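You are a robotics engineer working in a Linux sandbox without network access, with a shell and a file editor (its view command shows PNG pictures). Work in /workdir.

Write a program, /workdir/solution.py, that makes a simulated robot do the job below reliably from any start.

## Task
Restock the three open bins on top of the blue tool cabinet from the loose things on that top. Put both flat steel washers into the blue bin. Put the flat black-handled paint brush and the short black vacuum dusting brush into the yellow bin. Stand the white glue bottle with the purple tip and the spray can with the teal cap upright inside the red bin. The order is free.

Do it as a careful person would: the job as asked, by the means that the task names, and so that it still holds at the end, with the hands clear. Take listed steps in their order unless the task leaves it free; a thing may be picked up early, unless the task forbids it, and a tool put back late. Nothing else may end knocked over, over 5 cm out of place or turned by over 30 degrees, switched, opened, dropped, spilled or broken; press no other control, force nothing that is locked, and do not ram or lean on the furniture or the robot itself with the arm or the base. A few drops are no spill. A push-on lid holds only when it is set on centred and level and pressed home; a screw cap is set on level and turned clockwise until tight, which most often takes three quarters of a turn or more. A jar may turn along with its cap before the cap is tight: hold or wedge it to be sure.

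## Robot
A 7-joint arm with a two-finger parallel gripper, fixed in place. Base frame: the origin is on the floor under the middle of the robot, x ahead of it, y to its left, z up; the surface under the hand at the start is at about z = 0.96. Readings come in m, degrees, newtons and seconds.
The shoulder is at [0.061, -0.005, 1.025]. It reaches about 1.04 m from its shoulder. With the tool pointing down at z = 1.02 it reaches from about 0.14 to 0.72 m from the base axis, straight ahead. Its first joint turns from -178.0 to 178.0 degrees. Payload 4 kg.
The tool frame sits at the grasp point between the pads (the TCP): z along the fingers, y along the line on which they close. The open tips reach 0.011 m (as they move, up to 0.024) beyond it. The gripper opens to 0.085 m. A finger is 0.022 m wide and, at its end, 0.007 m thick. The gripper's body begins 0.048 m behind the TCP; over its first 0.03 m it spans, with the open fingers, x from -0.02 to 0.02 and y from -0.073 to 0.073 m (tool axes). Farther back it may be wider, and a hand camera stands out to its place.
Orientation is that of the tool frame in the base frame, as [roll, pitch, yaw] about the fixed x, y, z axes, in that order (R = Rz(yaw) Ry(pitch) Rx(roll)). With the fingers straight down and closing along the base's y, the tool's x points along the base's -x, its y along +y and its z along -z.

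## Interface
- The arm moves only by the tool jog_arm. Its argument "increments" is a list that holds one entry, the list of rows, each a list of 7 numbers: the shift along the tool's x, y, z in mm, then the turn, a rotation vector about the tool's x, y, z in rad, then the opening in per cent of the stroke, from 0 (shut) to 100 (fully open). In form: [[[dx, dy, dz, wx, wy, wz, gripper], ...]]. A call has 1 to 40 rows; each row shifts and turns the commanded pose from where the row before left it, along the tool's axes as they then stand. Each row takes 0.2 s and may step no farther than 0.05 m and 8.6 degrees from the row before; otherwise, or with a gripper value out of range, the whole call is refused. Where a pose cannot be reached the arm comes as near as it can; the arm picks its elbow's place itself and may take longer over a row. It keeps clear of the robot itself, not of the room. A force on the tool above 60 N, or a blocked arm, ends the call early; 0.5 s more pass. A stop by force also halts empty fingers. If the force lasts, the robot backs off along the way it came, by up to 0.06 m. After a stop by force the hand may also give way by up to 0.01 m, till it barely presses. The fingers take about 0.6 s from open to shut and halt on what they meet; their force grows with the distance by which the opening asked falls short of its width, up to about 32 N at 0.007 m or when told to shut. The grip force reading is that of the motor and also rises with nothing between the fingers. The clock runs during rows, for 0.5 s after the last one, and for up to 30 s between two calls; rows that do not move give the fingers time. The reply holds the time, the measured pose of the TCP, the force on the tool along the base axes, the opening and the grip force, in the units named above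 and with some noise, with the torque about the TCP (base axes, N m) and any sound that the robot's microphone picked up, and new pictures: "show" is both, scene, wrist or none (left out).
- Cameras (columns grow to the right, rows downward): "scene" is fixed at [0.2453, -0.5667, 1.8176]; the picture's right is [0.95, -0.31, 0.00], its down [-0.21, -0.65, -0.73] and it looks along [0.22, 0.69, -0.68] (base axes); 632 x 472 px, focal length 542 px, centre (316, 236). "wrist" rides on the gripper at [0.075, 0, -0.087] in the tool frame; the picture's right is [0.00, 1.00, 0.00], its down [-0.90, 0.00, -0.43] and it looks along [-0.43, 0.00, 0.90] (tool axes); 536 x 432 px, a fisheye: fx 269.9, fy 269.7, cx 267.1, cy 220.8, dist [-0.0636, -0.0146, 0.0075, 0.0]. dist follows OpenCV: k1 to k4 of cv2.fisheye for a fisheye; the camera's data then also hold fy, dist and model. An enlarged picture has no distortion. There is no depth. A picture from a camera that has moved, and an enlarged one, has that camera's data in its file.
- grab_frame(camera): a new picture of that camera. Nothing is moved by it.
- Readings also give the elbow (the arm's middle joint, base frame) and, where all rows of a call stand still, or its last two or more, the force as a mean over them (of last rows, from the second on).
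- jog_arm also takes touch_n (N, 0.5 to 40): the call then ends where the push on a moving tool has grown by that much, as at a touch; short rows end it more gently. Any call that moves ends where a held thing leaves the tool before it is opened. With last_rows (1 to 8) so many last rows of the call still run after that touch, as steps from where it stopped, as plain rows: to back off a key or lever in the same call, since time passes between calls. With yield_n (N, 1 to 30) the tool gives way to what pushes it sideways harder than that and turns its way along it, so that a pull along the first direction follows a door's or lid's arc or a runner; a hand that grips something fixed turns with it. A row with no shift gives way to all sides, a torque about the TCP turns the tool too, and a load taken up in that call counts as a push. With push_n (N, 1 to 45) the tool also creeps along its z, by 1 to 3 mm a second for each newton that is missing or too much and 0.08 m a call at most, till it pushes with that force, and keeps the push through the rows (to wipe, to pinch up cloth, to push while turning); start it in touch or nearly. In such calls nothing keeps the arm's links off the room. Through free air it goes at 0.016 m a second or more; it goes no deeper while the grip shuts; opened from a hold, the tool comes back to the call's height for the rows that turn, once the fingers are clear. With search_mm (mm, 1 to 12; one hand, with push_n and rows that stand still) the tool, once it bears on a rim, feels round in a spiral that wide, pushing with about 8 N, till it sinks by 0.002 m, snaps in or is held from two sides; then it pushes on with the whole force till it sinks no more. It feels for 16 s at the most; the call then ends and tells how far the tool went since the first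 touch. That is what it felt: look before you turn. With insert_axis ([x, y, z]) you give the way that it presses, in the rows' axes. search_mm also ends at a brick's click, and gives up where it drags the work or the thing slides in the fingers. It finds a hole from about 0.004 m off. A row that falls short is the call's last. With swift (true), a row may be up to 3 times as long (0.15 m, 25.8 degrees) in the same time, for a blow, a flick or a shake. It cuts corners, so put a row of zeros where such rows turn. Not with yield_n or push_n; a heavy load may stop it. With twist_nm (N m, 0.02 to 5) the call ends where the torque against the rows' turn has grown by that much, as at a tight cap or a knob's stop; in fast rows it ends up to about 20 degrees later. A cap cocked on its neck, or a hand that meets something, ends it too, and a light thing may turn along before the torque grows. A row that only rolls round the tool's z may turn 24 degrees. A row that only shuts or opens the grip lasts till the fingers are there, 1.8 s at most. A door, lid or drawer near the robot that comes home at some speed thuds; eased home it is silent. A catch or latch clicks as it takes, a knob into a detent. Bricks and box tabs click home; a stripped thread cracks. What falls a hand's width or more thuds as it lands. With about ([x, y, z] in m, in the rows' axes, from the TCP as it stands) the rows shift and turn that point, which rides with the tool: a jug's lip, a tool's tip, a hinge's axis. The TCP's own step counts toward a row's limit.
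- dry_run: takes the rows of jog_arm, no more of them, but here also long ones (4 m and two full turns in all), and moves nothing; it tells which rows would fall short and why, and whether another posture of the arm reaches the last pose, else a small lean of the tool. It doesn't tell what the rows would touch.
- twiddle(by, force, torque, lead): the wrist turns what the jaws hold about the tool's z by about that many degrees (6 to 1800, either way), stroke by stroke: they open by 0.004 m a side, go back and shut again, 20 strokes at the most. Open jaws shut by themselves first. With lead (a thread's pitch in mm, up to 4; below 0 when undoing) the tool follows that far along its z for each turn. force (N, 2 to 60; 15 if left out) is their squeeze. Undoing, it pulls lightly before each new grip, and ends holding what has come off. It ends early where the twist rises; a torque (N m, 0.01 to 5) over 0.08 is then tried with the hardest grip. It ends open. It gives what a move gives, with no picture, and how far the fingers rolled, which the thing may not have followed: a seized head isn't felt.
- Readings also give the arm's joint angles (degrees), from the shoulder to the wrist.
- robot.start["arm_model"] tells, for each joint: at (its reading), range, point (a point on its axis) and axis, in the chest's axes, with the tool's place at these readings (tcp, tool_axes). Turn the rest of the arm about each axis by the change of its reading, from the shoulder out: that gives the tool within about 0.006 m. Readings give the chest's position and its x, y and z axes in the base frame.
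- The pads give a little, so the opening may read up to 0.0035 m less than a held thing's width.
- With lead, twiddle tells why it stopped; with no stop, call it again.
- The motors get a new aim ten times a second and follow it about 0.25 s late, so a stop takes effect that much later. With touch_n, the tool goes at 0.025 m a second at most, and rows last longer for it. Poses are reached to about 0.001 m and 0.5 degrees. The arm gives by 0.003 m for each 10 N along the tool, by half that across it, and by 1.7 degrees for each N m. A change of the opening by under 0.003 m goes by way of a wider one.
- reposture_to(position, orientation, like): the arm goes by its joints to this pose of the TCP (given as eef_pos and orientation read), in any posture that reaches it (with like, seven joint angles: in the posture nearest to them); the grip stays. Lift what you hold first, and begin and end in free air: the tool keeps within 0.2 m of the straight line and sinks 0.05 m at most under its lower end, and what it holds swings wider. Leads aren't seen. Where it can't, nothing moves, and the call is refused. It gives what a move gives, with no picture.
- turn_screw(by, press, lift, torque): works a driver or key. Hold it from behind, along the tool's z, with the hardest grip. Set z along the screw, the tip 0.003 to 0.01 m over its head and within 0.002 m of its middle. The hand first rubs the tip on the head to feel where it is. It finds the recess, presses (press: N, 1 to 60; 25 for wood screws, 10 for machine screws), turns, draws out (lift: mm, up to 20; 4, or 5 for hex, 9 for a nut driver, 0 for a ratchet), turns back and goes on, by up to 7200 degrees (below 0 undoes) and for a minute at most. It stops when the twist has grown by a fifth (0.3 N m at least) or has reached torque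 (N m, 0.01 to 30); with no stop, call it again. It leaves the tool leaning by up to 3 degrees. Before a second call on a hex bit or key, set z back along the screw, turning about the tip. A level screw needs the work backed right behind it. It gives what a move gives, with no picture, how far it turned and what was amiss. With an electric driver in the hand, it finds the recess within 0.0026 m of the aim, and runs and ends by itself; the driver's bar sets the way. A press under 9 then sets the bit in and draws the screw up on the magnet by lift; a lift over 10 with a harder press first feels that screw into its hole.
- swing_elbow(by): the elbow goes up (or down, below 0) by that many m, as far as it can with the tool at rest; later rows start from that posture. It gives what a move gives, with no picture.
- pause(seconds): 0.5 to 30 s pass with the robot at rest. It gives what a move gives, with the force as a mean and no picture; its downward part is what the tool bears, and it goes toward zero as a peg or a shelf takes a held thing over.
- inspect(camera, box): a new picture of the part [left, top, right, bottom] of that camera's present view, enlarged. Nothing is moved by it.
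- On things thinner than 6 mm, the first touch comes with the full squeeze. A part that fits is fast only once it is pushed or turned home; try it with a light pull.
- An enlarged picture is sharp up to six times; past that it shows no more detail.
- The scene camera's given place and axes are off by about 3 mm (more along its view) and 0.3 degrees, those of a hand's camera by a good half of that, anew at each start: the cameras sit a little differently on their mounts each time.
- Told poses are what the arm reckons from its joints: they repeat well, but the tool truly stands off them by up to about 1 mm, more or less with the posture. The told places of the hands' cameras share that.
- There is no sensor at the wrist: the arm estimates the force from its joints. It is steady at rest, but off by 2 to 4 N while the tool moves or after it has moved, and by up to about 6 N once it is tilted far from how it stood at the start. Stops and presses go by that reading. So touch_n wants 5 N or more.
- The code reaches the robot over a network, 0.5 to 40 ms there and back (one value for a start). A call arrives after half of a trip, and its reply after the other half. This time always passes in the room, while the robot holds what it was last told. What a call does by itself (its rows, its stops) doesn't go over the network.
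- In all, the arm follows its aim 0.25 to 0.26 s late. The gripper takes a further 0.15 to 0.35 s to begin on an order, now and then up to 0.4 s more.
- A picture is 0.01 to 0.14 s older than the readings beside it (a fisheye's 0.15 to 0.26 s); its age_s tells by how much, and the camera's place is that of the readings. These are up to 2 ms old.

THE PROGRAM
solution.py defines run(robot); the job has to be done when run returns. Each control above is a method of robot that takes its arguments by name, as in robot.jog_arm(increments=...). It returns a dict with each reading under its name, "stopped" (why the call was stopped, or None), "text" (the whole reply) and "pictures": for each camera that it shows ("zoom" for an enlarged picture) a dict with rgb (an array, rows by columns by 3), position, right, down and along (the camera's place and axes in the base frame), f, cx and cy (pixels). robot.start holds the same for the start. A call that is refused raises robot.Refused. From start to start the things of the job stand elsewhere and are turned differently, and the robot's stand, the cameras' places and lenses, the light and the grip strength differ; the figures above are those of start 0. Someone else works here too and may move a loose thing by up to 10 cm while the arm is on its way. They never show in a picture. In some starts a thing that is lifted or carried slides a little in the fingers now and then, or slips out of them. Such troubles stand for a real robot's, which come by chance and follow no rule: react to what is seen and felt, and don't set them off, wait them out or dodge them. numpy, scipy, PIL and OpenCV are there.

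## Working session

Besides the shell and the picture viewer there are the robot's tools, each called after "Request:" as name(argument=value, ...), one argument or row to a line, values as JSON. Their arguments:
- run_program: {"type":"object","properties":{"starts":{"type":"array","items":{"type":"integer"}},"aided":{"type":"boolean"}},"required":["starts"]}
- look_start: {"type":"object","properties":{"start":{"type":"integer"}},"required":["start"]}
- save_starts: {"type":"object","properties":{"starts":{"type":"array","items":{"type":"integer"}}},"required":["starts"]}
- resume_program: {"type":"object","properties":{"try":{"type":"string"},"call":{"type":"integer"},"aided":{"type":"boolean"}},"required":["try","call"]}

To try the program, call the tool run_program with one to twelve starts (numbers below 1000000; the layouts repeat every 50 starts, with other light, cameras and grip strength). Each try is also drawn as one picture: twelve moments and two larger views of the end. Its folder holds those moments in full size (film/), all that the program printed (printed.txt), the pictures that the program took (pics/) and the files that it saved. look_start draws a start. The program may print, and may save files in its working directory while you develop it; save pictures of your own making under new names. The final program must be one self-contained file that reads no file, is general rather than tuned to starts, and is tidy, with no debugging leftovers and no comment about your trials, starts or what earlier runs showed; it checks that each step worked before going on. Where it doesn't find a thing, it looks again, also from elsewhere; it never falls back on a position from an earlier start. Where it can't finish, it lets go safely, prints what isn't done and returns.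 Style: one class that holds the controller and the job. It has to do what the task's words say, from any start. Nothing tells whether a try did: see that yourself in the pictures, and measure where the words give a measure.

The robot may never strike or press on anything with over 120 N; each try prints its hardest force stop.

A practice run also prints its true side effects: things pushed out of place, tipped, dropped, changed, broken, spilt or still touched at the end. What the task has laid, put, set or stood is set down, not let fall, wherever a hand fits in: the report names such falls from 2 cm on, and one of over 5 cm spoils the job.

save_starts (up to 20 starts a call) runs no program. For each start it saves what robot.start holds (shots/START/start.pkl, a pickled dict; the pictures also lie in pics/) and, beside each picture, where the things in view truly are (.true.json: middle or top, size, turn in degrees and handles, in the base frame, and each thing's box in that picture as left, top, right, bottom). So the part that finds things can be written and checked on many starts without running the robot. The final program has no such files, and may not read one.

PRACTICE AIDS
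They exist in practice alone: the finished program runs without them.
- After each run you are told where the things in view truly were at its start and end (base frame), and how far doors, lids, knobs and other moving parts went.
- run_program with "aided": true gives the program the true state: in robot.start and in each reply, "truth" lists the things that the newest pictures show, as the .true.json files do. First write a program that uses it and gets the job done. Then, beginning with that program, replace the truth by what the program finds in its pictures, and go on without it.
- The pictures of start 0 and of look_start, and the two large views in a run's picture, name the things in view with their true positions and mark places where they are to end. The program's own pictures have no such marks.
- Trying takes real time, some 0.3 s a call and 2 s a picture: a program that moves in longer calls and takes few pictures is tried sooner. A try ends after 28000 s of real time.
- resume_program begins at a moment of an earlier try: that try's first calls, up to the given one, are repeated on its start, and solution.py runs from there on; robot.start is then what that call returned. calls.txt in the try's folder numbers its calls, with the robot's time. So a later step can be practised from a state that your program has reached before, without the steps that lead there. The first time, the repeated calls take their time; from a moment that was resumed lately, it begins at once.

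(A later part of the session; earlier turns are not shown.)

View /workdir/dev/ends074.png

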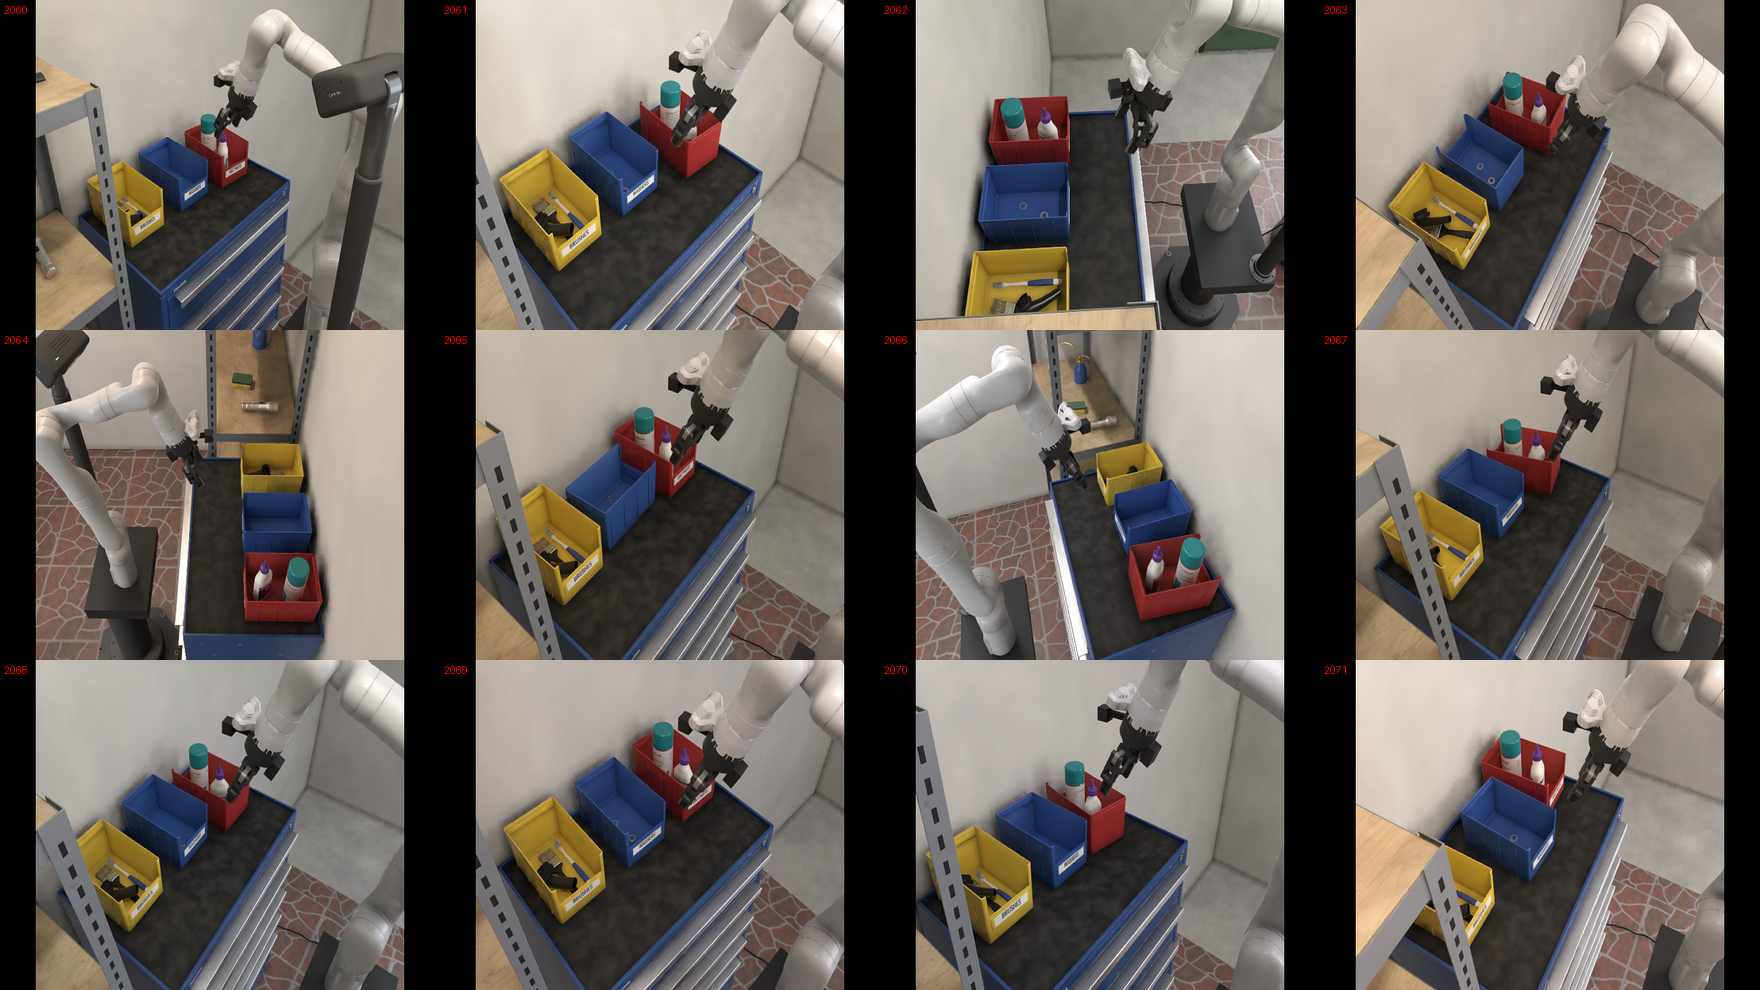

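```bash
cd /workdir && sed -n 400,900p solution.py
```

```text
    tells how much brighter it is there. In a bin it is not brightness but greyness that counts.
    """
    circle = ring(1, 0, 24)[[*range(24), 0], :2]
    if kind == "washer":
        return [(np.eye(4), [(0.012 * circle, 1), (0.0065 * circle[::-1], 1.5)])]
    if kind == "paint brush":
        side = np.array([(0.029, 0.02), (0.021, 0.012), (0.008, 0.0065), (-0.01, 0.0065),
                         (-0.06, 0.009), (-0.083, 0.0065)])
        inner, edge, outer = ([*half, *half[::-1] * (1, -1)]
                              for half in (side + (0, by) for by in (-0.002, 0, 0.0015)))
        ferrule = [(0.057, -0.021), (0.057, 0.021), (0.0305, 0.021), (0.0305, -0.021),
                   (0.057, -0.021)]
        bristles = [(0.057, -0.021), (0.092, -0.022), (0.092, 0.022), (0.057, 0.021)]
        return [(np.eye(4), [(outer, -0.4), (inner, 0.4), (ferrule, 1), (bristles, 0.7)] if on_mat
                 else [([*edge, *bristles, edge[0]], 1)])]
    tube = [(0.016, 0.0145), (-0.055, 0.0135), (-0.055, -0.0135), (0.016, -0.0145)]
    arc = circle[[*range(16, 24), *range(9)]] * (0.021, 0.027)
    dark = -1 if on_mat else 1
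    return [(lying(0.018, roll), [(tube, dark), (arc + (0.039, 0.0155 * np.sin(roll)), 0.6 * dark)])
            for roll in (-1.9, 1.9, np.pi)]


def stencil(outline):
    """An outline as weighted points, x + iy: on its edge with their normals, and inside it."""
    grid = np.mgrid[-0.09:0.1:0.004, -0.046:0.05:0.004].reshape(2, -1).T
    edge, normals, tones = [], [], np.zeros(len(grid))
    for line, shade in outline:
        inside = [cv2.pointPolygonTest(np.float32(line), point, True) > 0.001 for point in grid]
        line = along(line, 0.002) @ (1, 1j)
        edge += [*(line[1:] + line[:-1]) / 2]
        normals += [*1j * np.diff(line) * shade]
        tones[inside] += shade * np.sign((line[:-1].conj() @ line[1:]).imag)
    return SimpleNamespace(edge=np.array(edge), normals=normals / np.abs(normals).sum(),
                           fill=grid[tones != 0] @ (1, 1j),
                           tones=tones[tones != 0] / np.abs(tones).sum())


class Restocker:
    """Finds the things, plans grips and ways that keep clear, and does and checks the job."""

    def __init__(self, robot):
        self.robot = robot
        self.reading = robot.start
        self.aim = self.pose
        self.opening = STROKE
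        self.random = np.random.default_rng(0)
        model = robot.start["arm_model"]
        joints = np.array(model["point"])
        self.shoulder = robot.start["chest position"] + np.r_[joints[0, :2], joints[1, 2]]
        self.links = np.linalg.norm(np.diff([*joints[[1, 3, 5]], model["tcp"]], axis=0), axis=1)
        self.casts = {camera: colour_cast(robot.start["pictures"][camera])
                      for camera in ("scene", "wrist")}
        self.cabinet = None
        self.bins = {}
        self.homes = {}                                     # where the bins stood at first
        self.contents = {colour: [] for colour in BINS}     # what lay in the bins beforehand
        self.things = []                                    # the things of the job, as last seen
        self.stowed = []                                    # where they were set down in the bins
        self.held = None
        self.guard = {}                                     # options that make travel wary

    def minimise(self, cost, low, high, first=600, rounds=10, batch=150, seeds=()):
        """Search a box of parameters for the least cost, in ever finer steps round the best."""
        low, high = np.array(low, float), np.array(high, float)
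        share = self.random.beta(1.5, 1.5, (first, len(low)))
        tried = np.vstack([*seeds, low + share * (high - low)])
        costs = cost(tried)
        for spread, keep in zip(np.geomspace(0.12, 0.003, rounds), np.geomspace(20, 3, rounds)):
            best = np.argsort(costs)[:round(keep)]
            steps = self.random.normal(0, spread, (batch, len(low))) * (high - low)
            steps *= self.random.random(steps.shape) < max(0.35, 2.5 / (high > low).sum())
            fresh = np.clip(tried[self.random.choice(best, batch)] + steps, low, high)
            tried, costs = np.vstack([tried[best], fresh]), np.r_[costs[best], cost(fresh)]
        return tried[costs.argmin()], costs.min()

    # ---------------------------------------------------------------- seeing

    def view(self, picture, camera):
        """A picture with its true colours and the pixels that the arm or the lens's rim hides."""
        view = dict(picture, on_hand=camera == "wrist")
        view["rgb"] = np.uint8(np.clip(picture["rgb"] / self.casts[camera] + 0.5, 0, 255))
        view["hsv"] = cv2.cvtColor(cv2.GaussianBlur(view["rgb"], (0, 0), 0.7), cv2.COLOR_RGB2HSV)
        hidden = np.zeros(view["rgb"].shape[:2], np.uint8)
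        if view.get("model") == "fisheye":
            hidden[:] = 1
            centre = round(view["cx"]), round(view["cy"])
            cv2.circle(hidden, centre, round(0.97 * view["f"]), 0, -1)
        balls = hand_balls(self.reading["gripper_width"])
        forearm = apply(self.pose, np.array([(0, 0, -self.links[2]), (0, 0, -0.2)]))
        arm = [self.shoulder - (0, 0, 0.3), self.shoulder, self.reading["elbow"], *forearm]
        for middle, radius in [*zip(apply(self.pose, balls[:, :3]), balls[:, 3] + 0.003),
                               *((point, 0.075) for point in along(arm, 0.03))]:
            ray = middle - view["position"]
            if ray @ view["along"] > 0.03:
                across = np.linalg.svd(ray[None])[2][1:]
                draw_hull(hidden, view, middle + ring(radius, 0)[:, :2] @ across)
        return dict(view, hidden=hidden > 0)

    @staticmethod
    def beyond(view, colour, points):
        """By how many pixels points lie outside a colour (inside: below 0; hidden: NaN)."""
        if colour not in view:
            mask = colour_mask(view, colour).astype(np.uint8)
            gap = (cv2.distanceTransform(1 - mask, cv2.DIST_L2, 3) + mask - 0.5
                   - cv2.distanceTransform(mask, cv2.DIST_L2, 3))
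            view[colour] = np.where(view["hidden"], np.float32(np.nan), gap.clip(-99, 99))
        return sample(view, view[colour], points, np.nan)

    def in_sight(self, view, kind, pose, points):
        """Those points of a thing at a pose, if one is given, that nothing else hides."""
        if pose is None:
            return points
        rays = view["position"] - apply(pose, points)
        rays *= np.minimum(0.35 / np.linalg.norm(rays, axis=1, keepdims=True), 1)
        way = apply(pose, points) + np.linspace(0, 1, 60)[:, None, None] * rays
        others = self.bins | {thing.kind: thing for thing in self.things if thing.kind in TALL}
        if self.held:
            others["held"] = body(self.held.kind, self.pose @ self.held.base, self.held.rest)
        others.pop(kind, None)
        return points[distance(way, [self.cabinet, *others.values()]).min(0) > 0.003]

    def marks(self, views, kind, pose=None):
        """For each view and each colour of a thing, the points where that colour should show."""
        return [(view, colour, self.in_sight(view, kind, pose, np.vstack(parts)[::3]))
                for colour, parts in coloured_parts(kind).items() for view in views]

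    def stray(self, marks, poses):
        """The share of a thing's marks that would lie outside their colours at each pose."""
        total, weight = 0.06, 0.1
        for view, colour, points in marks:
            gap = self.beyond(view, colour, apply(poses, points))
            total += np.nan_to_num(np.sqrt(np.clip(gap - 1, 0, 20) / 20), nan=0.06).sum(-1)
            weight += np.where(np.isnan(gap), 0.1, 1).sum(-1)
        return total / weight

    def fit(self, views, kind, near, span, tilt=0.0, tilt_span=0.0, first=600):
        """The sighting that suits a thing's colours, within a span (x, y, heading) of a frame.

        Its misfit is near 0 where the thing's outline is seen there, and 1 where it is not.
        """
        def posed(tries):
            return ground(*tries.T[:3]) @ tilted(kind, tries.T[3])

        def stray(tries):
            return self.stray(marks, posed(tries))

        def misfit(tries):
            poses, total, weight = posed(tries), 1, 1
            for view, points in zip(views, edges):
                slack = 0.003 if view["on_hand"] else 0.012
                slack = 1 + slack * view["f"] / np.linalg.norm(placed[0][0] - view["position"])
                gap = np.abs(self.beyond(view, colour, apply(poses, points))) / slack
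                trust = 1.0 if view["on_hand"] else 0.5
                total += trust * np.nan_to_num(1 - np.exp(-gap ** 2), nan=0.1).sum(-1)
                weight += trust * np.where(np.isnan(gap), 0.1, 1).sum(-1)
            return total / weight + (0 if kind in BINS else stray(tries))

        colour, parts = next(iter(coloured_parts(kind).items()))
        cloud = np.vstack(parts)
        middle, span = np.r_[near[:2, 3], heading_of(near), tilt], np.r_[span, tilt_span]
        fine = np.minimum(span, (0.015, 0.015, 0.1, 0.1))
        if span[0] > fine[0]:
            marks = self.marks(views, kind)
            middle, _ = self.minimise(stray, middle - span, middle + span, first, 8, 100, [middle])
        for reach in (fine, fine / 3):
            pose = posed(middle)
            marks, placed = self.marks(views, kind, pose), [apply(pose, part) for part in parts]
            edges = [self.in_sight(view, kind, pose, cloud[contour(view["position"], placed)])
                     for view in views]
            low, high = middle - reach, middle + reach
            middle, cost = self.minimise(misfit, low, high, 80, 5, 30, [middle])
        found = body("bin" if kind in BINS else kind, ground(*middle[:3]), tilted(kind, middle[3]))
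        found.misfit = cost
        return found

    def find_cabinet(self, views):
        """Fit the blue rim with the dark mat inside it."""
        corners = np.array([(1, 1), (-1, 1), (-1, -1), (1, -1), (1, 1)])
        rim, inside = (along(np.column_stack([corners * np.add(MAT, by), np.full(5, z)]), 0.03)
                       for by, z in ((0.004, 0.012), (-0.02, 0)))
        maps = []
        for view in views:
            off = cv2.distanceTransform(np.uint8(~colour_mask(view, "blue")), cv2.DIST_L2, 3)
            on_top = (view["hsv"][..., 2] < 90) & (view["hsv"][..., 1] < 80)
            on_top |= colour_mask(view, "red") | colour_mask(view, "yellow")
            maps += [(view, np.sqrt(np.minimum(off / 20, 1)), rim),
                     (view, cv2.GaussianBlur(np.float32(~on_top), (0, 0), 3), inside)]

        def cost(tries):
            poses = ground(*tries.T)
            return np.mean([sample(view, image, apply(poses, points), 0.7).mean(-1)
                            for view, image, points in maps], axis=0)

        best, misfit = self.minimise(cost, (0.4, -0.25, -0.2), (0.85, 0.25, 0.2), 3000, 12, 200)
        return body("cabinet", ground(*best)) if misfit < 0.6 else None

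    def find_bin(self, views, colour):
        """The likeliest sighting of a bin, anywhere on the cabinet."""
        fits = []
        while len(fits) < 12 and not any(fit.misfit < 0.4 for fit in fits):
            rough = self.fit(views, colour, self.cabinet.base, (0.18, 0.29, np.pi), first=2500).base
            fits += [self.fit(views, colour, rough @ turn(z=quarter * np.pi / 2), (0.05, 0.05, 0.4),
                              first=150) for quarter in range(4)]
        return min(fits, key=lambda fit: fit.misfit)

    def find_tall(self, views, kind, near, span):
        """The sighting, if any, of a tall thing within a span of a place.

        It may stand, lie or lean. Leaning, which suits more outlines, has to fit far better.
        """
        best = self.fit(views, kind, near, (*span, 0), first=2500)
        for tilt, tilt_span, handicap in ((np.pi / 2, 0, 1), (0.85, 0.65, 1.8)):
            if best.misfit > 0.16:
                other = self.fit(views, kind, near, (*span, np.pi), tilt, tilt_span, first=8000)
                other.misfit *= handicap
                best = min(best, other, key=lambda fit: fit.misfit)
        return [best] if best.misfit < 0.8 else []

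    def surface(self, view, colour, height, others, window=None):
        """A view redrawn from above, 1 mm to the pixel, on the mat or on a bin's floor.

        Gives the frame of the drawing, the points that its pixels show, and which of them are not
        hidden by the hand, the bins or the other things.
        """
        owner, half = (self.bins[colour], BIN_ROOM) if colour else (self.cabinet, MAT)
        frame = owner.base @ shift(z=BIN_FLOOR if colour else 0)
        low, high = -np.array(half), np.array(half)
        if window:
            middle = (np.linalg.inv(frame) @ window[0])[:2, 3].clip(low, high)
            low, high = np.maximum(low, middle - window[1]), np.minimum(high, middle + window[1])
        frame = frame @ shift(*low)
        x, y = np.mgrid[0:high[0] - low[0]:0.001, 0:high[1] - low[1]:0.001]
        points = apply(frame, np.stack([x, y, np.full_like(x, height)], -1))
        hidden = sample(view, np.float32(view["hidden"]), points, 1) > 0
        eye = apply(np.linalg.inv(frame), view["position"][None])[0]
        shadow = np.zeros(x.shape, np.uint8)
        for thing in [*self.bins.values(), *others]:
            for solids in [[solid] for solid in thing.solids] if thing is owner else [thing.solids]:
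                ray = apply(np.linalg.inv(frame) @ thing.base @ thing.rest, skin(solids)) - eye
                cast = eye + ray * ((height - eye[2]) / np.minimum(ray[:, 2:], -0.005))
                cv2.fillConvexPoly(shadow, cv2.convexHull(np.int32(1000 * cast[:, 1::-1])), 1)
        return frame, points, ~grow(hidden | (shadow > 0), 4)

    def find_flat(self, view, kind, colour=None, window=None):
        """The best matches of a flat thing in a view, on the mat or in a bin, with their scores."""
        others = [thing for thing in self.things
                  if thing.kind in TALL or (kind == "dusting brush" != thing.kind and not colour)]
        frame, points, seen = self.surface(view, colour, FLAT[kind].outline, others, window)
        if seen.sum() < 500:
            return []
        pixel = view["f"] * 0.001 / np.linalg.norm(points[seen].mean(0) - view["position"])
        rgb = cv2.GaussianBlur(np.float32(view["rgb"]), (0, 0), max(0.5, 0.5 * pixel))
        shade = np.log(rgb.mean(2) + 10)
        if colour:
            shade = -np.log(np.maximum(rgb @ np.float32(TINTS[colour]), 0) + 40)
        shade = cv2.GaussianBlur(sample(view, shade, points), (0, 0), 0.8)
        if kind == "dusting brush" and not colour:  # black on black, told by its fine detail
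            detail = np.hypot(*np.gradient(shade - cv2.GaussianBlur(shade, (0, 0), 2)))
            detail = 1 - np.exp(-(detail / (4 * np.median(detail[seen]))) ** 2)
            shade = 0.5 * cv2.morphologyEx(shade - 2 * detail, cv2.MORPH_OPEN, disc(3))
            shade = cv2.GaussianBlur(cv2.dilate(shade, disc(1)), (0, 0), 1.5)
        slope = np.tensordot((1, 1j), np.gradient(shade), 1)
        tone = np.tanh(2 * (shade - np.median(shade[seen])))
        share = 0 if kind == "washer" else 0.4
        slope *= (1 - share) * seen / np.hypot(np.abs(slope), 0.04)
        tone *= share * seen
        found = []
        for rest, outline in outlines(kind, not colour):
            for place, score in self.matches(slope, tone, stencil(outline),
                                             1 if kind == "washer" else 72):
                found.append(body(kind, frame @ shift(*place[:2]) @ turn(z=place[2]), rest))
                found[-1].score = score
        least = FLAT[kind].in_bin if colour else FLAT[kind].on_mat
        return self.distinct([thing for thing in found
                              if thing.score > least - 0.1 * self.was_set_down(thing)])

    def find_contents(self, view, colour):
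        """Boxes round whatever lies in a bin: all that has not the hue of its floor."""
        frame, points, seen = self.surface(view, colour, 0.008, self.things)
        rgb = np.stack([sample(view, view["rgb"][..., band], points) for band in range(3)], -1)
        hue = cv2.GaussianBlur(rgb + 1, (0, 0), 1.5)
        hue /= hue.sum(-1, keepdims=True)
        floor = np.median(hue[seen], axis=0) - 1 / 3
        foreign = seen & ((hue - 1 / 3) @ floor < 0.4 * floor @ floor)
        boxes = []
        for blob in cv2.findContours(np.uint8(grow(foreign, 3)), cv2.RETR_EXTERNAL,
                                     cv2.CHAIN_APPROX_SIMPLE)[0]:
            (x, y), (length, width), angle = cv2.minAreaRect(blob[..., ::-1])
            if length * width > 400:
                base = frame @ shift(x / 1000, y / 1000) @ turn(z=np.radians(angle))
                box = (0, 0, 0.02, length / 2000, width / 2000, 0.02, 0)
                boxes.append(body("contents", base, solids=[box]))
        return boxes

    def matches(self, slope, tone, marks, headings):
        """The places (x, y, heading) where a stencil best suits a drawing's slopes and tones."""
        def cost(places):
            spin = np.exp(1j * places[:, 2:])
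            score = 0
            for image, points, weights in ((slope, marks.edge, marks.normals * spin),
                                           (tone, marks.fill, marks.tones)):
                cells = 1000 * (points * spin + (places[:, :2] @ (1, 1j))[:, None])
                values = map_coordinates(image, [cells.real, cells.imag], order=1)
                score += (values * weights.conj()).real.sum(-1)
            return -score

        def spectrum(points, weights):
            stamp = np.zeros(size, np.complex64)
            cells = np.round(points / 0.002)
            np.add.at(stamp, (np.int32(cells.real), np.int32(cells.imag)), weights)
            return fft.fft2(stamp).conj()

        rows, columns = len(tone) // 2, len(tone.T) // 2
        size = [fft.next_fast_len(side + 52) for side in (rows, columns)]
        slopes, tones = (fft.fft2(np.complex64(image[:2 * rows, :2 * columns])
                                  .reshape(rows, 2, columns, 2).mean((1, 3)), size)
                         for image in (slope, tone))
        angles = np.arange(headings) * 2 * np.pi / headings
        spectra = (slopes * spectrum(marks.edge * spin, marks.normals * spin)
                   + tones * spectrum(marks.fill * spin, marks.tones)
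                   for spin in np.exp(1j * angles))
        scores = [fft.ifft2(product).real[:rows, :columns] for product in spectra]
        best, which = np.max(scores, axis=0), np.argmax(scores, axis=0)
        span = (0.004, 0.004, 0.08 * (headings > 1))
        for _ in range(3):
            i, j = np.unravel_index(best.argmax(), best.shape)
            best[max(i - 8, 0):i + 9, max(j - 8, 0):j + 9] = -1
            place = np.array([0.002 * i, 0.002 * j, angles[which[i, j]]])
            place, lowest = self.minimise(cost, place - span, place + span, 80, 6, 30, [place])
            yield place, -lowest

    @staticmethod
    def distinct(matches):
        """The matches from best to worst, without those that repeat a better one."""
        kept = []
        for match in sorted(matches, key=lambda thing: -thing.score):
            if all(aside(match.base, other.base) > 0.018 for other in kept):
                kept.append(match)
        return kept

    @property
    def pose(self):
        return tool_pose(self.reading)

    def glance(self, camera="wrist"):
        reply = self.robot.grab_frame(camera=camera)
        return self.view(reply["pictures"][camera], camera)

    def close_up(self, point, radius):
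        """An enlarged picture of what is round a point, by the hand's camera."""
        lens = self.robot.start["pictures"]["wrist"]
        point = apply(tool_pose(self.robot.start) @ np.linalg.inv(self.pose), point[None])[0]
        column, row = project(lens, point)
        half = lens["f"] * np.arctan(radius / np.linalg.norm(point - lens["position"]))
        box = np.clip([column - half, row - half, column + half, row + half],
                      0, lens["rgb"].shape[1::-1] * 2)
        reply = self.robot.inspect(camera="wrist", box=[int(side) for side in box])
        return self.view(reply["pictures"]["zoom"], "wrist")

    def look_from(self, point, height=0.37):
        """Bring the hand's camera straight over a point, leaning the tool out as reach demands."""
        azimuth = np.arctan2(*(point[:2] - self.shoulder[:2])[::-1])
        poses = (ground(*point[:2], azimuth, height) @ turn(y=-np.linspace(0.44, 1.0, 15))
                 @ DOWN @ shift(*-CAMERA))
        self.travel(poses[self.strain(poses).argmin()])
        self.set_fingers(STROKE)
        self.unwind(azimuth)

    def bin_of(self, thing):
        """The colour of the bin that a thing is in, if any."""
        middle = apply(thing.base @ thing.rest, skin(thing.solids)).mean(0, keepdims=True)
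        for colour, box in self.bins.items():
            if (np.abs(apply(np.linalg.inv(box.base), middle)[0, :2]) < BIN_ROOM).all():
                return colour
        return None

    def is_in_place(self, thing):
        return self.bin_of(thing) == JOB[thing.kind].bin and not is_fallen(thing)

    def was_set_down(self, thing):
        slack = 0.01 if thing.kind == "washer" else 0.02
        return any(other.kind == thing.kind and aside(other.base, thing.base) < slack
                   for other in self.stowed)

    def is_done(self, thing):
        """Whether a thing is in its place and was set down there, and did not just fall in."""
        return self.is_in_place(thing) and self.was_set_down(thing)

    def missing(self, kind):
        return JOB[kind].count - sum(thing.kind == kind for thing in self.things)

    def knocked_aside(self):
        return [colour for colour, home in self.homes.items()
                if apart(aligned(self.bins[colour].base, home), home) > 0.035]

    def add_things(self, found):
        """Note those of the sightings that are of things whose place is not known."""
        for thing in found:
            known = [other.base for other in self.things if other.kind == thing.kind]
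            if self.missing(thing.kind) and all(aside(thing.base, base) > 0.011 for base in known):
                self.things.append(thing)

    def move_bin(self, colour, base):
        """Note a bin's new place, with all that lies in it."""
        box = self.bins[colour]
        move = aligned(base, box.base) @ np.linalg.inv(box.base)
        inside = [thing for thing in self.things + self.stowed if self.bin_of(thing) == colour]
        for thing, before in [(thing, thing.base) for thing in inside + self.contents[colour]]:
            thing.base = move @ before
        box.base = base

    def look_for_cabinet(self):
        for azimuth in (0, 0.35, -0.35):
            self.travel(turn(z=azimuth) @ ground(0.48, 0, 0, 0.34) @ turn(y=-0.44) @ DOWN)
            self.cabinet = self.find_cabinet([self.glance(), self.glance("scene")])
            if self.cabinet:
                return
        raise RuntimeError("the cabinet is not to be seen")

    def sweep(self, depth):
        """Wide and close views from a row of places across the top, shifted a little each time."""
        side = 1 if self.pose[1, 3] > self.cabinet.base[1, 3] else -1
        depth, width = self.random.uniform((depth - 0.02, 0.21), (depth + 0.02, 0.26))
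        wide, close = [], []
        for y in side * np.linspace(width, -width, 5):
            point = (self.cabinet.base @ shift(depth, y))[:3, 3]
            self.look_from(point)
            wide.append(self.glance())
            close.append(self.close_up(point + (0.03, 0, 0), 0.2))
        return wide + [self.glance("scene")], close

    def survey(self):
        """Look over the top and into the bins, and from elsewhere while something is missing."""
        if not self.cabinet:
            self.look_for_cabinet()
        self.things = [thing for thing in self.things if thing.kind in FLAT and self.is_done(thing)]
        for row, depth in enumerate((-0.1, 0.06, -0.17)):
            wide, close = self.sweep(depth)
            for colour in BINS:
                if colour not in self.bins:
                    self.bins[colour] = self.find_bin(wide, colour)
            for kind in filter(self.missing, JOB):
                if kind in TALL:
                    self.add_things(self.find_tall(wide, kind, self.cabinet.base, MAT))
                else:
                    found = [thing for view in close for thing in self.find_flat(view, kind)]
                    self.add_things(self.distinct(found))
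            for colour in BINS if row == 0 else ():
                self.look_into(colour)
            if not any(map(self.missing, JOB)):
                break
        self.guard = {"touch_n": 15} if any(map(self.missing, TALL)) else {}

    def locate_bin(self, views, colour):
        """Note just where a bin is, and which way round, by its silhouette in the first view."""
        def mismatch(fit):
            drawn = np.zeros(view["hidden"].shape, np.uint8)
            for part in coloured_parts(colour)[colour]:
                draw_hull(drawn, view, apply(fit.base, part))
            return np.sum((drawn != colour_mask(view, colour)) & ~view["hidden"])

        def either_way(near):
            fits = [self.fit([view], colour, near @ turn(z=angle), (span, span, 0.1), first=150)
                    for angle in (0, np.pi) for span in (0.015, 0.04)]
            return min(fits, key=mismatch)

        view = views[0]
        seen = either_way(self.bins[colour].base)
        if seen.misfit > 0.33:
            seen = min(seen, either_way(self.find_bin(views, colour).base), key=mismatch)
        if seen.misfit > 0.6:
            raise RuntimeError(f"the {colour} bin is not to be seen")
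        self.move_bin(colour, seen.base)
        self.homes.setdefault(colour, aligned(seen.base, self.cabinet.base))

    def look_into(self, colour):
        """Look into a bin from above: note its place, what it held before, and what has come in."""
        middle = self.bins[colour].base[:3, 3]
        self.look_from(middle + self.random.uniform((-0.05, -0.01, 0), (-0.01, 0.01, 0)))
        wide, close = [self.glance(), self.glance("scene")], self.close_up(middle, 0.15)
        self.locate_bin(wide, colour)
        self.look_round(wide)
        for kind in filter(self.missing, JOB):
            self.add_things(self.find_flat(close, kind, colour) if kind in FLAT
                            else self.find_tall(wide, kind, self.bins[colour].base, (0.13, 0.13)))
        if not any(self.bin_of(thing) == colour for thing in self.things):
            self.contents[colour] = self.find_contents(close, colour)

    def look_round(self, views):
        """Follow the tall things that are seen to have been moved; tell whether any was."""
        moved, span = False, (0.12, 0.12, 0.4)
        for thing in [thing for thing in self.things if thing.kind in TALL]:
            seen = self.fit(views, thing.kind, thing.base, span, tilt_of(thing), first=300)
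            before, after = (self.stray(self.marks(views, thing.kind, pose), pose)
                             for pose in (thing.base @ thing.rest, seen.base @ seen.rest))
            if seen.misfit < 0.4 and after < before - 0.15:
                thing.base, moved = seen.base, True
        return moved

    def look_again(self, thing, from_afar=False):
        """A fresh sighting of a thing near its last place, or None."""
```

```bash
cd /workdir && sed -n 900,1220p solution.py
```

```text
        """A fresh sighting of a thing near its last place, or None."""
        views = [self.glance(), self.glance("scene")]
        self.look_round(views)
        if thing.kind in TALL:
            found = self.find_tall(views, thing.kind, thing.base, (0.13, 0.13))
        else:
            view = self.close_up(thing.base[:3, 3], 0.14) if from_afar else views[0]
            found = self.find_flat(view, thing.kind, self.bin_of(thing), (thing.base, 0.16))
        return min(found[:JOB[thing.kind].count], default=None,
                   key=lambda other: aside(other.base, thing.base))

    def is_unchanged(self, thing):
        """Whether a thing and the tall ones round it are seen to be still where they were."""
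        before = np.array([other.base for other in self.things])
        seen = self.look_again(thing)
        return (seen and apart(seen.base, thing.base) < 0.012
                and np.allclose(before, [other.base for other in self.things]))

    # ---------------------------------------------------------------- planning

    def obstacles(self, without=None):
        """What the hand keeps well clear of, and the low things that it may come close to."""
        things = [thing for thing in self.things + sum(self.contents.values(), [])
                  if thing is not without]
        high = [thing for thing in things if thing.kind in TALL] + list(self.bins.values())
        return (high + [self.cabinet] if self.cabinet else high,
                [thing for thing in things if thing.kind not in TALL])

    def strain(self, poses):
        """A penalty for tool poses near the end of the arm's reach or of a joint, elbow up."""
        upper, fore, hand = self.links
        x, z = poses[..., :3, 0], poses[..., :3, 2]
        wrist = poses[..., :3, 3] - hand * z - self.shoulder
        span, level = np.linalg.norm(wrist, axis=-1), np.linalg.norm(wrist[..., :2], axis=-1)
        rise = np.arctan2(wrist[..., 2], level) + np.arccos(
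            np.clip((upper ** 2 + span ** 2 - fore ** 2) / (2 * upper * span), -1, 1))
        elbow = wrist * (upper * np.cos(rise) / level)[..., None]
        elbow[..., 2] = upper * np.sin(rise)
        forearm = wrist - elbow
        forearm /= np.linalg.norm(forearm, axis=-1, keepdims=True)
        bend = np.arccos(np.clip((forearm * z).sum(-1), -1, 1))
        hinge = np.cross(forearm, z)
        roll = np.arctan2((x * hinge).sum(-1), (x * np.cross(z, hinge)).sum(-1))
        return (over(span, upper + fore - 0.022, 0.005) + over(-span, -0.33, 0.015)
                + over(bend, 1.9, 0.05) + over(-bend, -0.3, 0.08) + over(abs(roll), 2.45, 0.12)
                + over(-elbow[..., 2], -0.21, 0.02))

    @staticmethod
    def room(poses, opening, bodies, load=None):
        """The clearance of the hand, with a load (points in the tool frame), at each pose."""
        balls = hand_balls(opening)
        middles = apply(poses, balls[:, :3])
        above_mat = middles[..., 2] - TOP + FAR * (balls[:, 2] > -0.015)
        room = (np.minimum(distance(middles, bodies), above_mat) - balls[:, 3]).min(-1)
        if load is None:
            return room
        return np.minimum(room, distance(apply(poses, load), bodies).min(-1))

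    @staticmethod
    def crowding(room, wanted):
        return over(-room, -wanted, wanted / 2) + over(-room, -wanted / 4, 0.001)

    @staticmethod
    def grips(kind, spin, pitch, roll, at):
        """Tool poses that grip a thing, in its ground frame. With a pitch the camera goes up."""
        width = JOB[kind].width
        if "brush" in kind:
            spin = np.pi * np.round(spin / np.pi)
        height, depth = {"spray can": (0.117, 0.011),
                         "glue bottle": (0.1415, 0.013),
                         "dusting brush": (0.018, 0.012)}.get(kind, (0, 0))
        low_corner = 0 if depth else np.clip(0.05 * pitch, -0.0105, 0.0105)
        grips = (shift(at, 0, height) @ turn(z=spin) @ turn(y=-pitch) @ turn(x=roll) @ DOWN
                 @ shift(low_corner, 0, depth - tip_reach(width)))
        lowest = apply(grips, tip_corners(width))[..., 2].min(-1)
        return shift(z=np.maximum((0.003 if depth else 0) - lowest, 0)) @ grips

    def pick_cost(self, thing, grips):
        """The cost of coming down to each grip and of lifting the thing."""
        high, low = self.obstacles(without=thing)
        opening, poses = JOB[thing.kind].come, (thing.base @ grips)[:, None]
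        way = poses @ shift(z=-HOVER * np.array([0, 0.4, 1]))
        lifted = shift(z=np.array([0.03, 0.15])) @ poses
        way = np.concatenate([way, lifted[:, :1]], 1)
        return (self.crowding(self.room(way, opening, high).min(1), 0.016)
                + 0.5 * self.crowding(self.room(poses[:, 0], opening, low) + 0.002, 0.008)
                + self.strain(way).max(1) + self.strain(lifted[:, 1]))

    def placings(self, thing, grips, choices, checks=5):
        """For grips and choices within PLACING: poses over the bin, poses in it, and their cost."""
        x, y, yaw, lean_x, lean_y, gap, gate_x, gate_y, gate_lean = choices.T
        job, is_tall = JOB[thing.kind], thing.kind in TALL
        target = self.bins[job.bin].base
        if is_tall:
            lean_x = lean_y = gap = gate_x = gate_y = gate_lean = 0 * x
        held = np.linalg.inv(grips)
        load = apply(held @ thing.rest, skin(thing.solids))
        spot = lean(lean_x, lean_y) @ turn(z=yaw - heading_of(grips)) @ grips
        spot[:, :3, 3] = apply(target, np.column_stack([x, y, 0 * x])) - 0.015 * spot[:, :3, 2]
        lowest = np.minimum(apply(spot, load)[..., 2].min(-1),
                            apply(spot, tip_corners(job.width))[..., 2].min(-1))
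        spot = shift(z=TOP + BIN_FLOOR + gap - lowest) @ spot
        outward = target[:2, 3] / np.linalg.norm(target[:2, 3])
        gate = lean(*np.outer(outward, gate_lean)) @ spot
        gate[:, :3, 3] = spot[:, :3, 3] + np.column_stack([gate_x, gate_y, 0 * x + 0.145])
        way = np.concatenate([spot[:, None], between(shift(z=NEAR) @ spot, gate, checks)], 1)
        high, low = self.obstacles(without=thing)
        lies, pit = spot @ held, body("pit", target)
        cost = (self.crowding(self.room(way, job.go, high, load[:, None]).min(1), 0.012)
                + over(0, distance(apply(way, load[:, None]), [pit]).min((1, 2)), 0.001)
                + 0.3 * self.crowding(self.room(spot, job.go, low, load) + 0.004, 0.01)
                + self.strain(way).max(1)
                + over(lies[:, 2, 3], TOP + BIN_FLOOR, 0.012) + (1 - lies[:, 2, 2]) * 5
                + (gate_x ** 2 + gate_y ** 2) * 30 + gate_lean ** 2 + 0.1 * yaw ** 2)
        others = [other.base for other in self.things
                  if other is not thing and self.bin_of(other) == job.bin]
        depth = np.sign(target[:2, 0] @ outward) * (np.linalg.inv(target) @ lies)[:, 0, 3]
        if is_tall:     # the first of two goes to the far end, out of the way of the second
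            cost += self.crowding(distance(apply(spot, load), high).min(-1), 0.024)
            cost += 0 if others else over(0.045, depth, 0.01)
        elif thing.kind == "washer":
            cost += over(0.06, aside(lies, others[0]), 0.02) if others else over(0.03, depth, 0.03)
        return gate, spot, cost

    def plan_grip(self, thing, pitches):
        """The grip, within a range of pitches, that best suits both a thing's place and its bin."""
        def cost(tries):
            grips = self.grips(thing.kind, *tries[:, :4].T)
            pitch, roll, at = tries[:, 1:4].T
            return (self.pick_cost(thing, grips) + self.placings(thing, grips, tries[:, 4:])[2]
                    + 1.5 * pitch ** 2 + (roll / 0.5) ** 2 + (at / 0.05) ** 2)

        job = JOB[thing.kind]
        spin = -heading_of(thing.base)
        low = np.r_[spin - np.pi, pitches[0], -job.roll, job.span, PLACING[0]]
        high = np.r_[spin + np.pi, pitches[1], job.roll, 0, PLACING[1]]
        axis = heading_of(aligned(self.bins[job.bin].base, self.cabinet.base))
        seeds = [(spin, pitch, 0, job.span / 3, x, 0, axis, 0, 0, 0, 0, 0, 0.15)
                 for pitch in np.clip((0, 0.25, 0.5), *pitches) for x in (-0.045, 0, 0.045)]
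        best, cost = self.minimise(cost, low, high, 1200, 22, 170, seeds)
        return self.grips(thing.kind, *best[:4]), best[4:], cost

    def raisings(self, thing, bases, choices, by_middle=False):
        """For choices within RAISING: frames that tip a fallen thing up, grips, and their cost.

        It is taken by its head, or else by its middle, where the bottle is as wide as the can.
        """
        like = "spray can" if by_middle else thing.kind
        job, (spin, pitch, short, swing, x, y) = JOB[like], choices.T[..., None]
        share, tilt = np.linspace(0, 1, 7), tilt_of(thing)
        edge = (thing.rest @ shift(TALL[thing.kind]))[0, 3]
        frames = (bases[..., None, :, :] @ shift(edge + share * x, share * y)
                  @ turn(z=share * swing) @ turn(y=-share * tilt) @ shift(-edge) @ thing.rest)
        grips = (shift(z=-0.04 * by_middle)
                 @ self.grips(like, spin + np.pi * (pitch < 0), pitch, 0, 0) @ shift(z=-short))
        way = with_approaches(frames @ grips)
        high, low = self.obstacles(without=thing)
        room = distance(apply(frames, skin(thing.solids)), high + low).min(-1)
        foot = (np.linalg.inv(self.cabinet.base) @ frames[:, -1])[:, :2, 3]
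        tips = apply(way[:, 0], tip_corners(job.come))[..., 2].min(-1) - TOP
        effort = (over(max(job.pitch[0], tilt - 0.67), abs(pitch), 0.1) + short / 0.002
                  + 3 * (spin * tilt) ** 2 + swing ** 2 + 100 * (x ** 2 + y ** 2))
        cost = (self.crowding(self.room(way, job.come, high).min(1), 0.012)
                + self.crowding(self.room(way[:, 0], job.width, high), 0.012)
                + over(np.minimum(room[:, 0], 0.01), room.min(1), 0.004)
                + over(0.05, room[:, -1], 0.03) + over(abs(foot) + 0.055, MAT, 0.003).sum(1)
                + over(0.005, tips, 0.001) + self.strain(way).max(1) + effort[:, 0])
        return frames, grips[:, 0], cost

    def plan_drag(self, thing):
        """Where the fingers press on a lying thing, and the shift that draws it into the open."""
        def touches(tries):
            at, yaw, pitch, roll = tries[:, :4].T
            corner = shift(np.clip(0.1 * pitch, -0.011, 0.011), np.clip(0.05 * roll, -0.008, 0.008))
            return (thing.base @ top @ shift(at) @ turn(z=yaw + spin)
                    @ turn(y=-pitch) @ turn(x=-roll) @ DOWN @ corner @ shift(z=-tip_reach(AJAR)))

        def taking(bases, choices):
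            if is_fallen(thing):
                return self.raisings(thing, bases, choices)[2]
            yaw, at = choices.T
            poses = bases @ self.grips(thing.kind, spin + yaw, 0.3 * job.pitch[1], 0, at)
            return 3 * self.pick_cost(thing, np.linalg.inv(thing.base) @ poses) + 200 * at ** 2

        def cost(tries):
            at, yaw, pitch, roll, x, y = tries[:, :6].T
            moves = shift(*np.linspace([0 * x, 0 * y], [x, y], 14, axis=-1))
            way = with_approaches(moves @ touches(tries)[:, None])
            room = distance(apply(moves, outside), high + low).min(-1)
            return (self.crowding(self.room(way, AJAR, high).min(1) - 0.004, 0.01)
                    + self.strain(way).max(1)
                    + over(np.minimum(room[:, 0], 0.01), room.min(1), 0.004)
                    + over(-abs(pitch), -0.25, 0.25) + pitch ** 2 + 4 * roll ** 2 + 0.1 * yaw ** 2
                    + 30 * (x ** 2 + y ** 2) + 200 * at ** 2
                    + taking(moves[:, -1] @ thing.base, tries[:, 6:]))

        job, spin = JOB[thing.kind], -heading_of(thing.base)
        if is_fallen(thing):
            top, choices = shift(-0.03, 0, 2 * TALL[thing.kind]), RAISING
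        else:
            top, choices = shift(z=FLAT[thing.kind].top), [(-np.pi, job.span), (np.pi, 0)]
        high, low = self.obstacles(without=thing)
        outside = apply(thing.base @ thing.rest, skin(thing.solids))
        presses = [(job.span, -2.4, -0.9, -0.9, -0.2, -0.2),
                   (-job.span / 2, 2.4, 0.9, 0.9, 0.1, 0.2)]
        best, cost = self.minimise(cost, *np.hstack([presses, choices]), 1500, 22, 150)
        return touches(best[None])[0], shift(*best[4:6]), cost

    def clearance(self, poses):
        """The room round the hand at each pose, and how high its load is, which may droop."""
        (high, low), opening = self.obstacles(), max(self.opening, self.reading["gripper_width"])
        room = self.room(poses, opening, high)
        if not self.held:
            return room, 0 * room
        load = apply(poses @ self.held.base @ self.held.rest, skin(self.held.solids))
        load[..., 2] -= 0.15 * np.linalg.norm(load[..., :2] - poses[..., None, :2, 3], axis=-1)
        height = load[..., 2].min(-1) - TOP
        near = np.minimum(distance(load, high), distance(load, low) + 0.012).min(-1)
        return np.min([room, near, height + 0.008], axis=0), height

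    def way_costs(self, ways, count):
        """How badly ways with the same ends lack room or reach, and how long and high they are."""
        (poses, length), ends = stations(ways, count), to_pose(ways[0, [0, -1]])
        gone = np.linalg.norm(poses[..., None, :3, 3] - ends[:, :3, 3], axis=-1)
        wanted = (self.clearance(ends)[0] + 0.1 * np.maximum(gone - 0.04, 0)).min(-1)
        room, height = self.clearance(poses)
        trouble = (over(np.minimum(wanted, 0.025) - room, 0.001, 0.004)
                   + np.maximum(self.strain(poses) - (self.strain(ends) * (gone < 0.1)).max(-1), 0))
        risk = 50 * np.maximum(height - LOW, 0)
        if self.held:
            if self.held.kind in TALL:
                trouble += over(1 - (poses @ self.held.base)[..., 2, 2], 0.002, 0.02)
            for colour, box in self.bins.items():
                local = apply(np.linalg.inv(box.base), poses[..., :3, 3])
                above = (np.abs(local[..., :2]) - 0.015 < BIN_ROOM).all(-1) & (height > LOW)
                risk += above * (4 if colour == JOB[self.held.kind].bin else 8)
        return trouble.max(1), length * (1 + risk.mean(1))

    def plan_way(self, start, goal):
        """Waypoints (place, lean and yaw) on which the hand gets from a start to a goal freely.

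        A load stays low as far as the first of them, and then goes over a wall by a short hop.
        """
        def ways(tries):
            points = np.tile(ends[[0, 0, 0, 1, 1]], (len(tries), 1, 1))
            detour = tries.reshape(-1, 3, 4)
            points[:, 1:3] += detour[:, :1, 3:] * (ends[1] - ends[0]) * (1, 1, 0, 1, 1, 1)
            points[:, 1:3, :3] += detour[:, :1, :3]
            points[:, 2:4, :3] += detour[:, 1:, :3]
            points[:, 2:4, 3:5] += detour[:, 1:, 3:] * outward
            return points

        def cost(tries):
            return sum(self.way_costs(ways(tries), 36))

        def trouble(choice):
            return self.way_costs(ways(choice[None]), 120)[0][0]

        ends = np.array([start, to_vector(goal)])
        outward = ends[:, :2] / np.linalg.norm(ends[:, :2], axis=1, keepdims=True)
        bounds, runs = DETOURS.copy(), [(0, 0, 0, 0)]
        if self.held:
            runs += [(x, 0, 0, 1) for x in (-0.14, -0.19, -0.24)]
        else:
            bounds[:, :4] = 0
        rises = np.maximum(np.r_[TOP, 1.07:1.34:0.03][:, None] - ends[:, 2], 0)
        seeds = np.array([(*run, 0, 0, first, leaning, 0, 0, second, leaning)
                          for run in runs for first, second in rises for leaning in (0, 0.2)])
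        best = seeds[cost(seeds).argmin()]
        if self.held or trouble(best) > 0.05:
            best, _ = self.minimise(cost, *bounds, 300, 24, 80, seeds)
        if trouble(best) > 6:
            raise RuntimeError("there is no free way for the hand")
        return ways(best[None])[0, 1:]

    # ---------------------------------------------------------------- moving

    def here(self):
        """The commanded place, lean and yaw, the yaw counted as the last joint is wound."""
        vector = to_vector(self.aim)
        wound = np.radians(self.reading["joint angles"][6]) + np.arctan2(vector[1], vector[0])
        vector[5] = wound + wrap(vector[5] - wound)
        return vector

    def holds(self, kind):
        """Whether the fingers squeeze something as wide as a thing of this kind."""
        return (JOB[kind].least < self.reading["gripper_width"]
                and self.reading["finger_force"] > 1.5
                and "left the tool" not in (self.reading["stopped"] or ""))

    def jog(self, poses, **options):
        """Go through poses, one to a row; tell whether the tool has got to the last."""
        poses = np.array([self.aim, *poses])
        steps = np.linalg.inv(poses[:-1]) @ poses[1:]
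        rows = np.column_stack([1000 * steps[:, :3, 3],
                                Rotation.from_matrix(steps[:, :3, :3]).as_rotvec(),
                                np.full(len(steps), 100 * self.opening / STROKE)])
        self.reading = self.robot.jog_arm(increments=[rows.tolist()], **options)
        arrived = not self.reading["stopped"] and apart(poses[-1], self.pose) < 0.008
        way = np.concatenate(between(poses[:-1], poses[1:], 12))
        self.aim = poses[-1] if arrived else way[apart(way, self.pose).argmin()]
        if not arrived and apart(self.aim, self.pose) > 0.003:
            self.aim = self.pose
        if self.held and not self.holds(self.held.kind):
            kind, self.held = self.held.kind, None
            raise RuntimeError(f"the {kind} slipped out of the fingers")
        if self.held and "heard: pop" in self.reading["text"]:
            raise RuntimeError("a cap came off")
        return arrived

    def follow(self, waypoints, pace, **options):
        """Go through waypoints by steps of the pace; tell whether the last one was reached."""
        points = [self.here()]
        for waypoint in waypoints:
            way = waypoint - points[-1]
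            swing = np.hypot(np.linalg.norm(way[3:5]), way[5]) / min(0.11, 4 * pace)
            count = int(np.ceil(max(np.linalg.norm(way[:3]) / pace, swing) - 0.01))
            points += [*np.linspace(points[-1], waypoint, count + 1)[1:]]
        poses = to_pose(np.array(points[1:] + points[-1:] * 2))
        return all(self.jog(poses[first:first + 40], **options)
                   for first in range(0, len(poses), 40))
```

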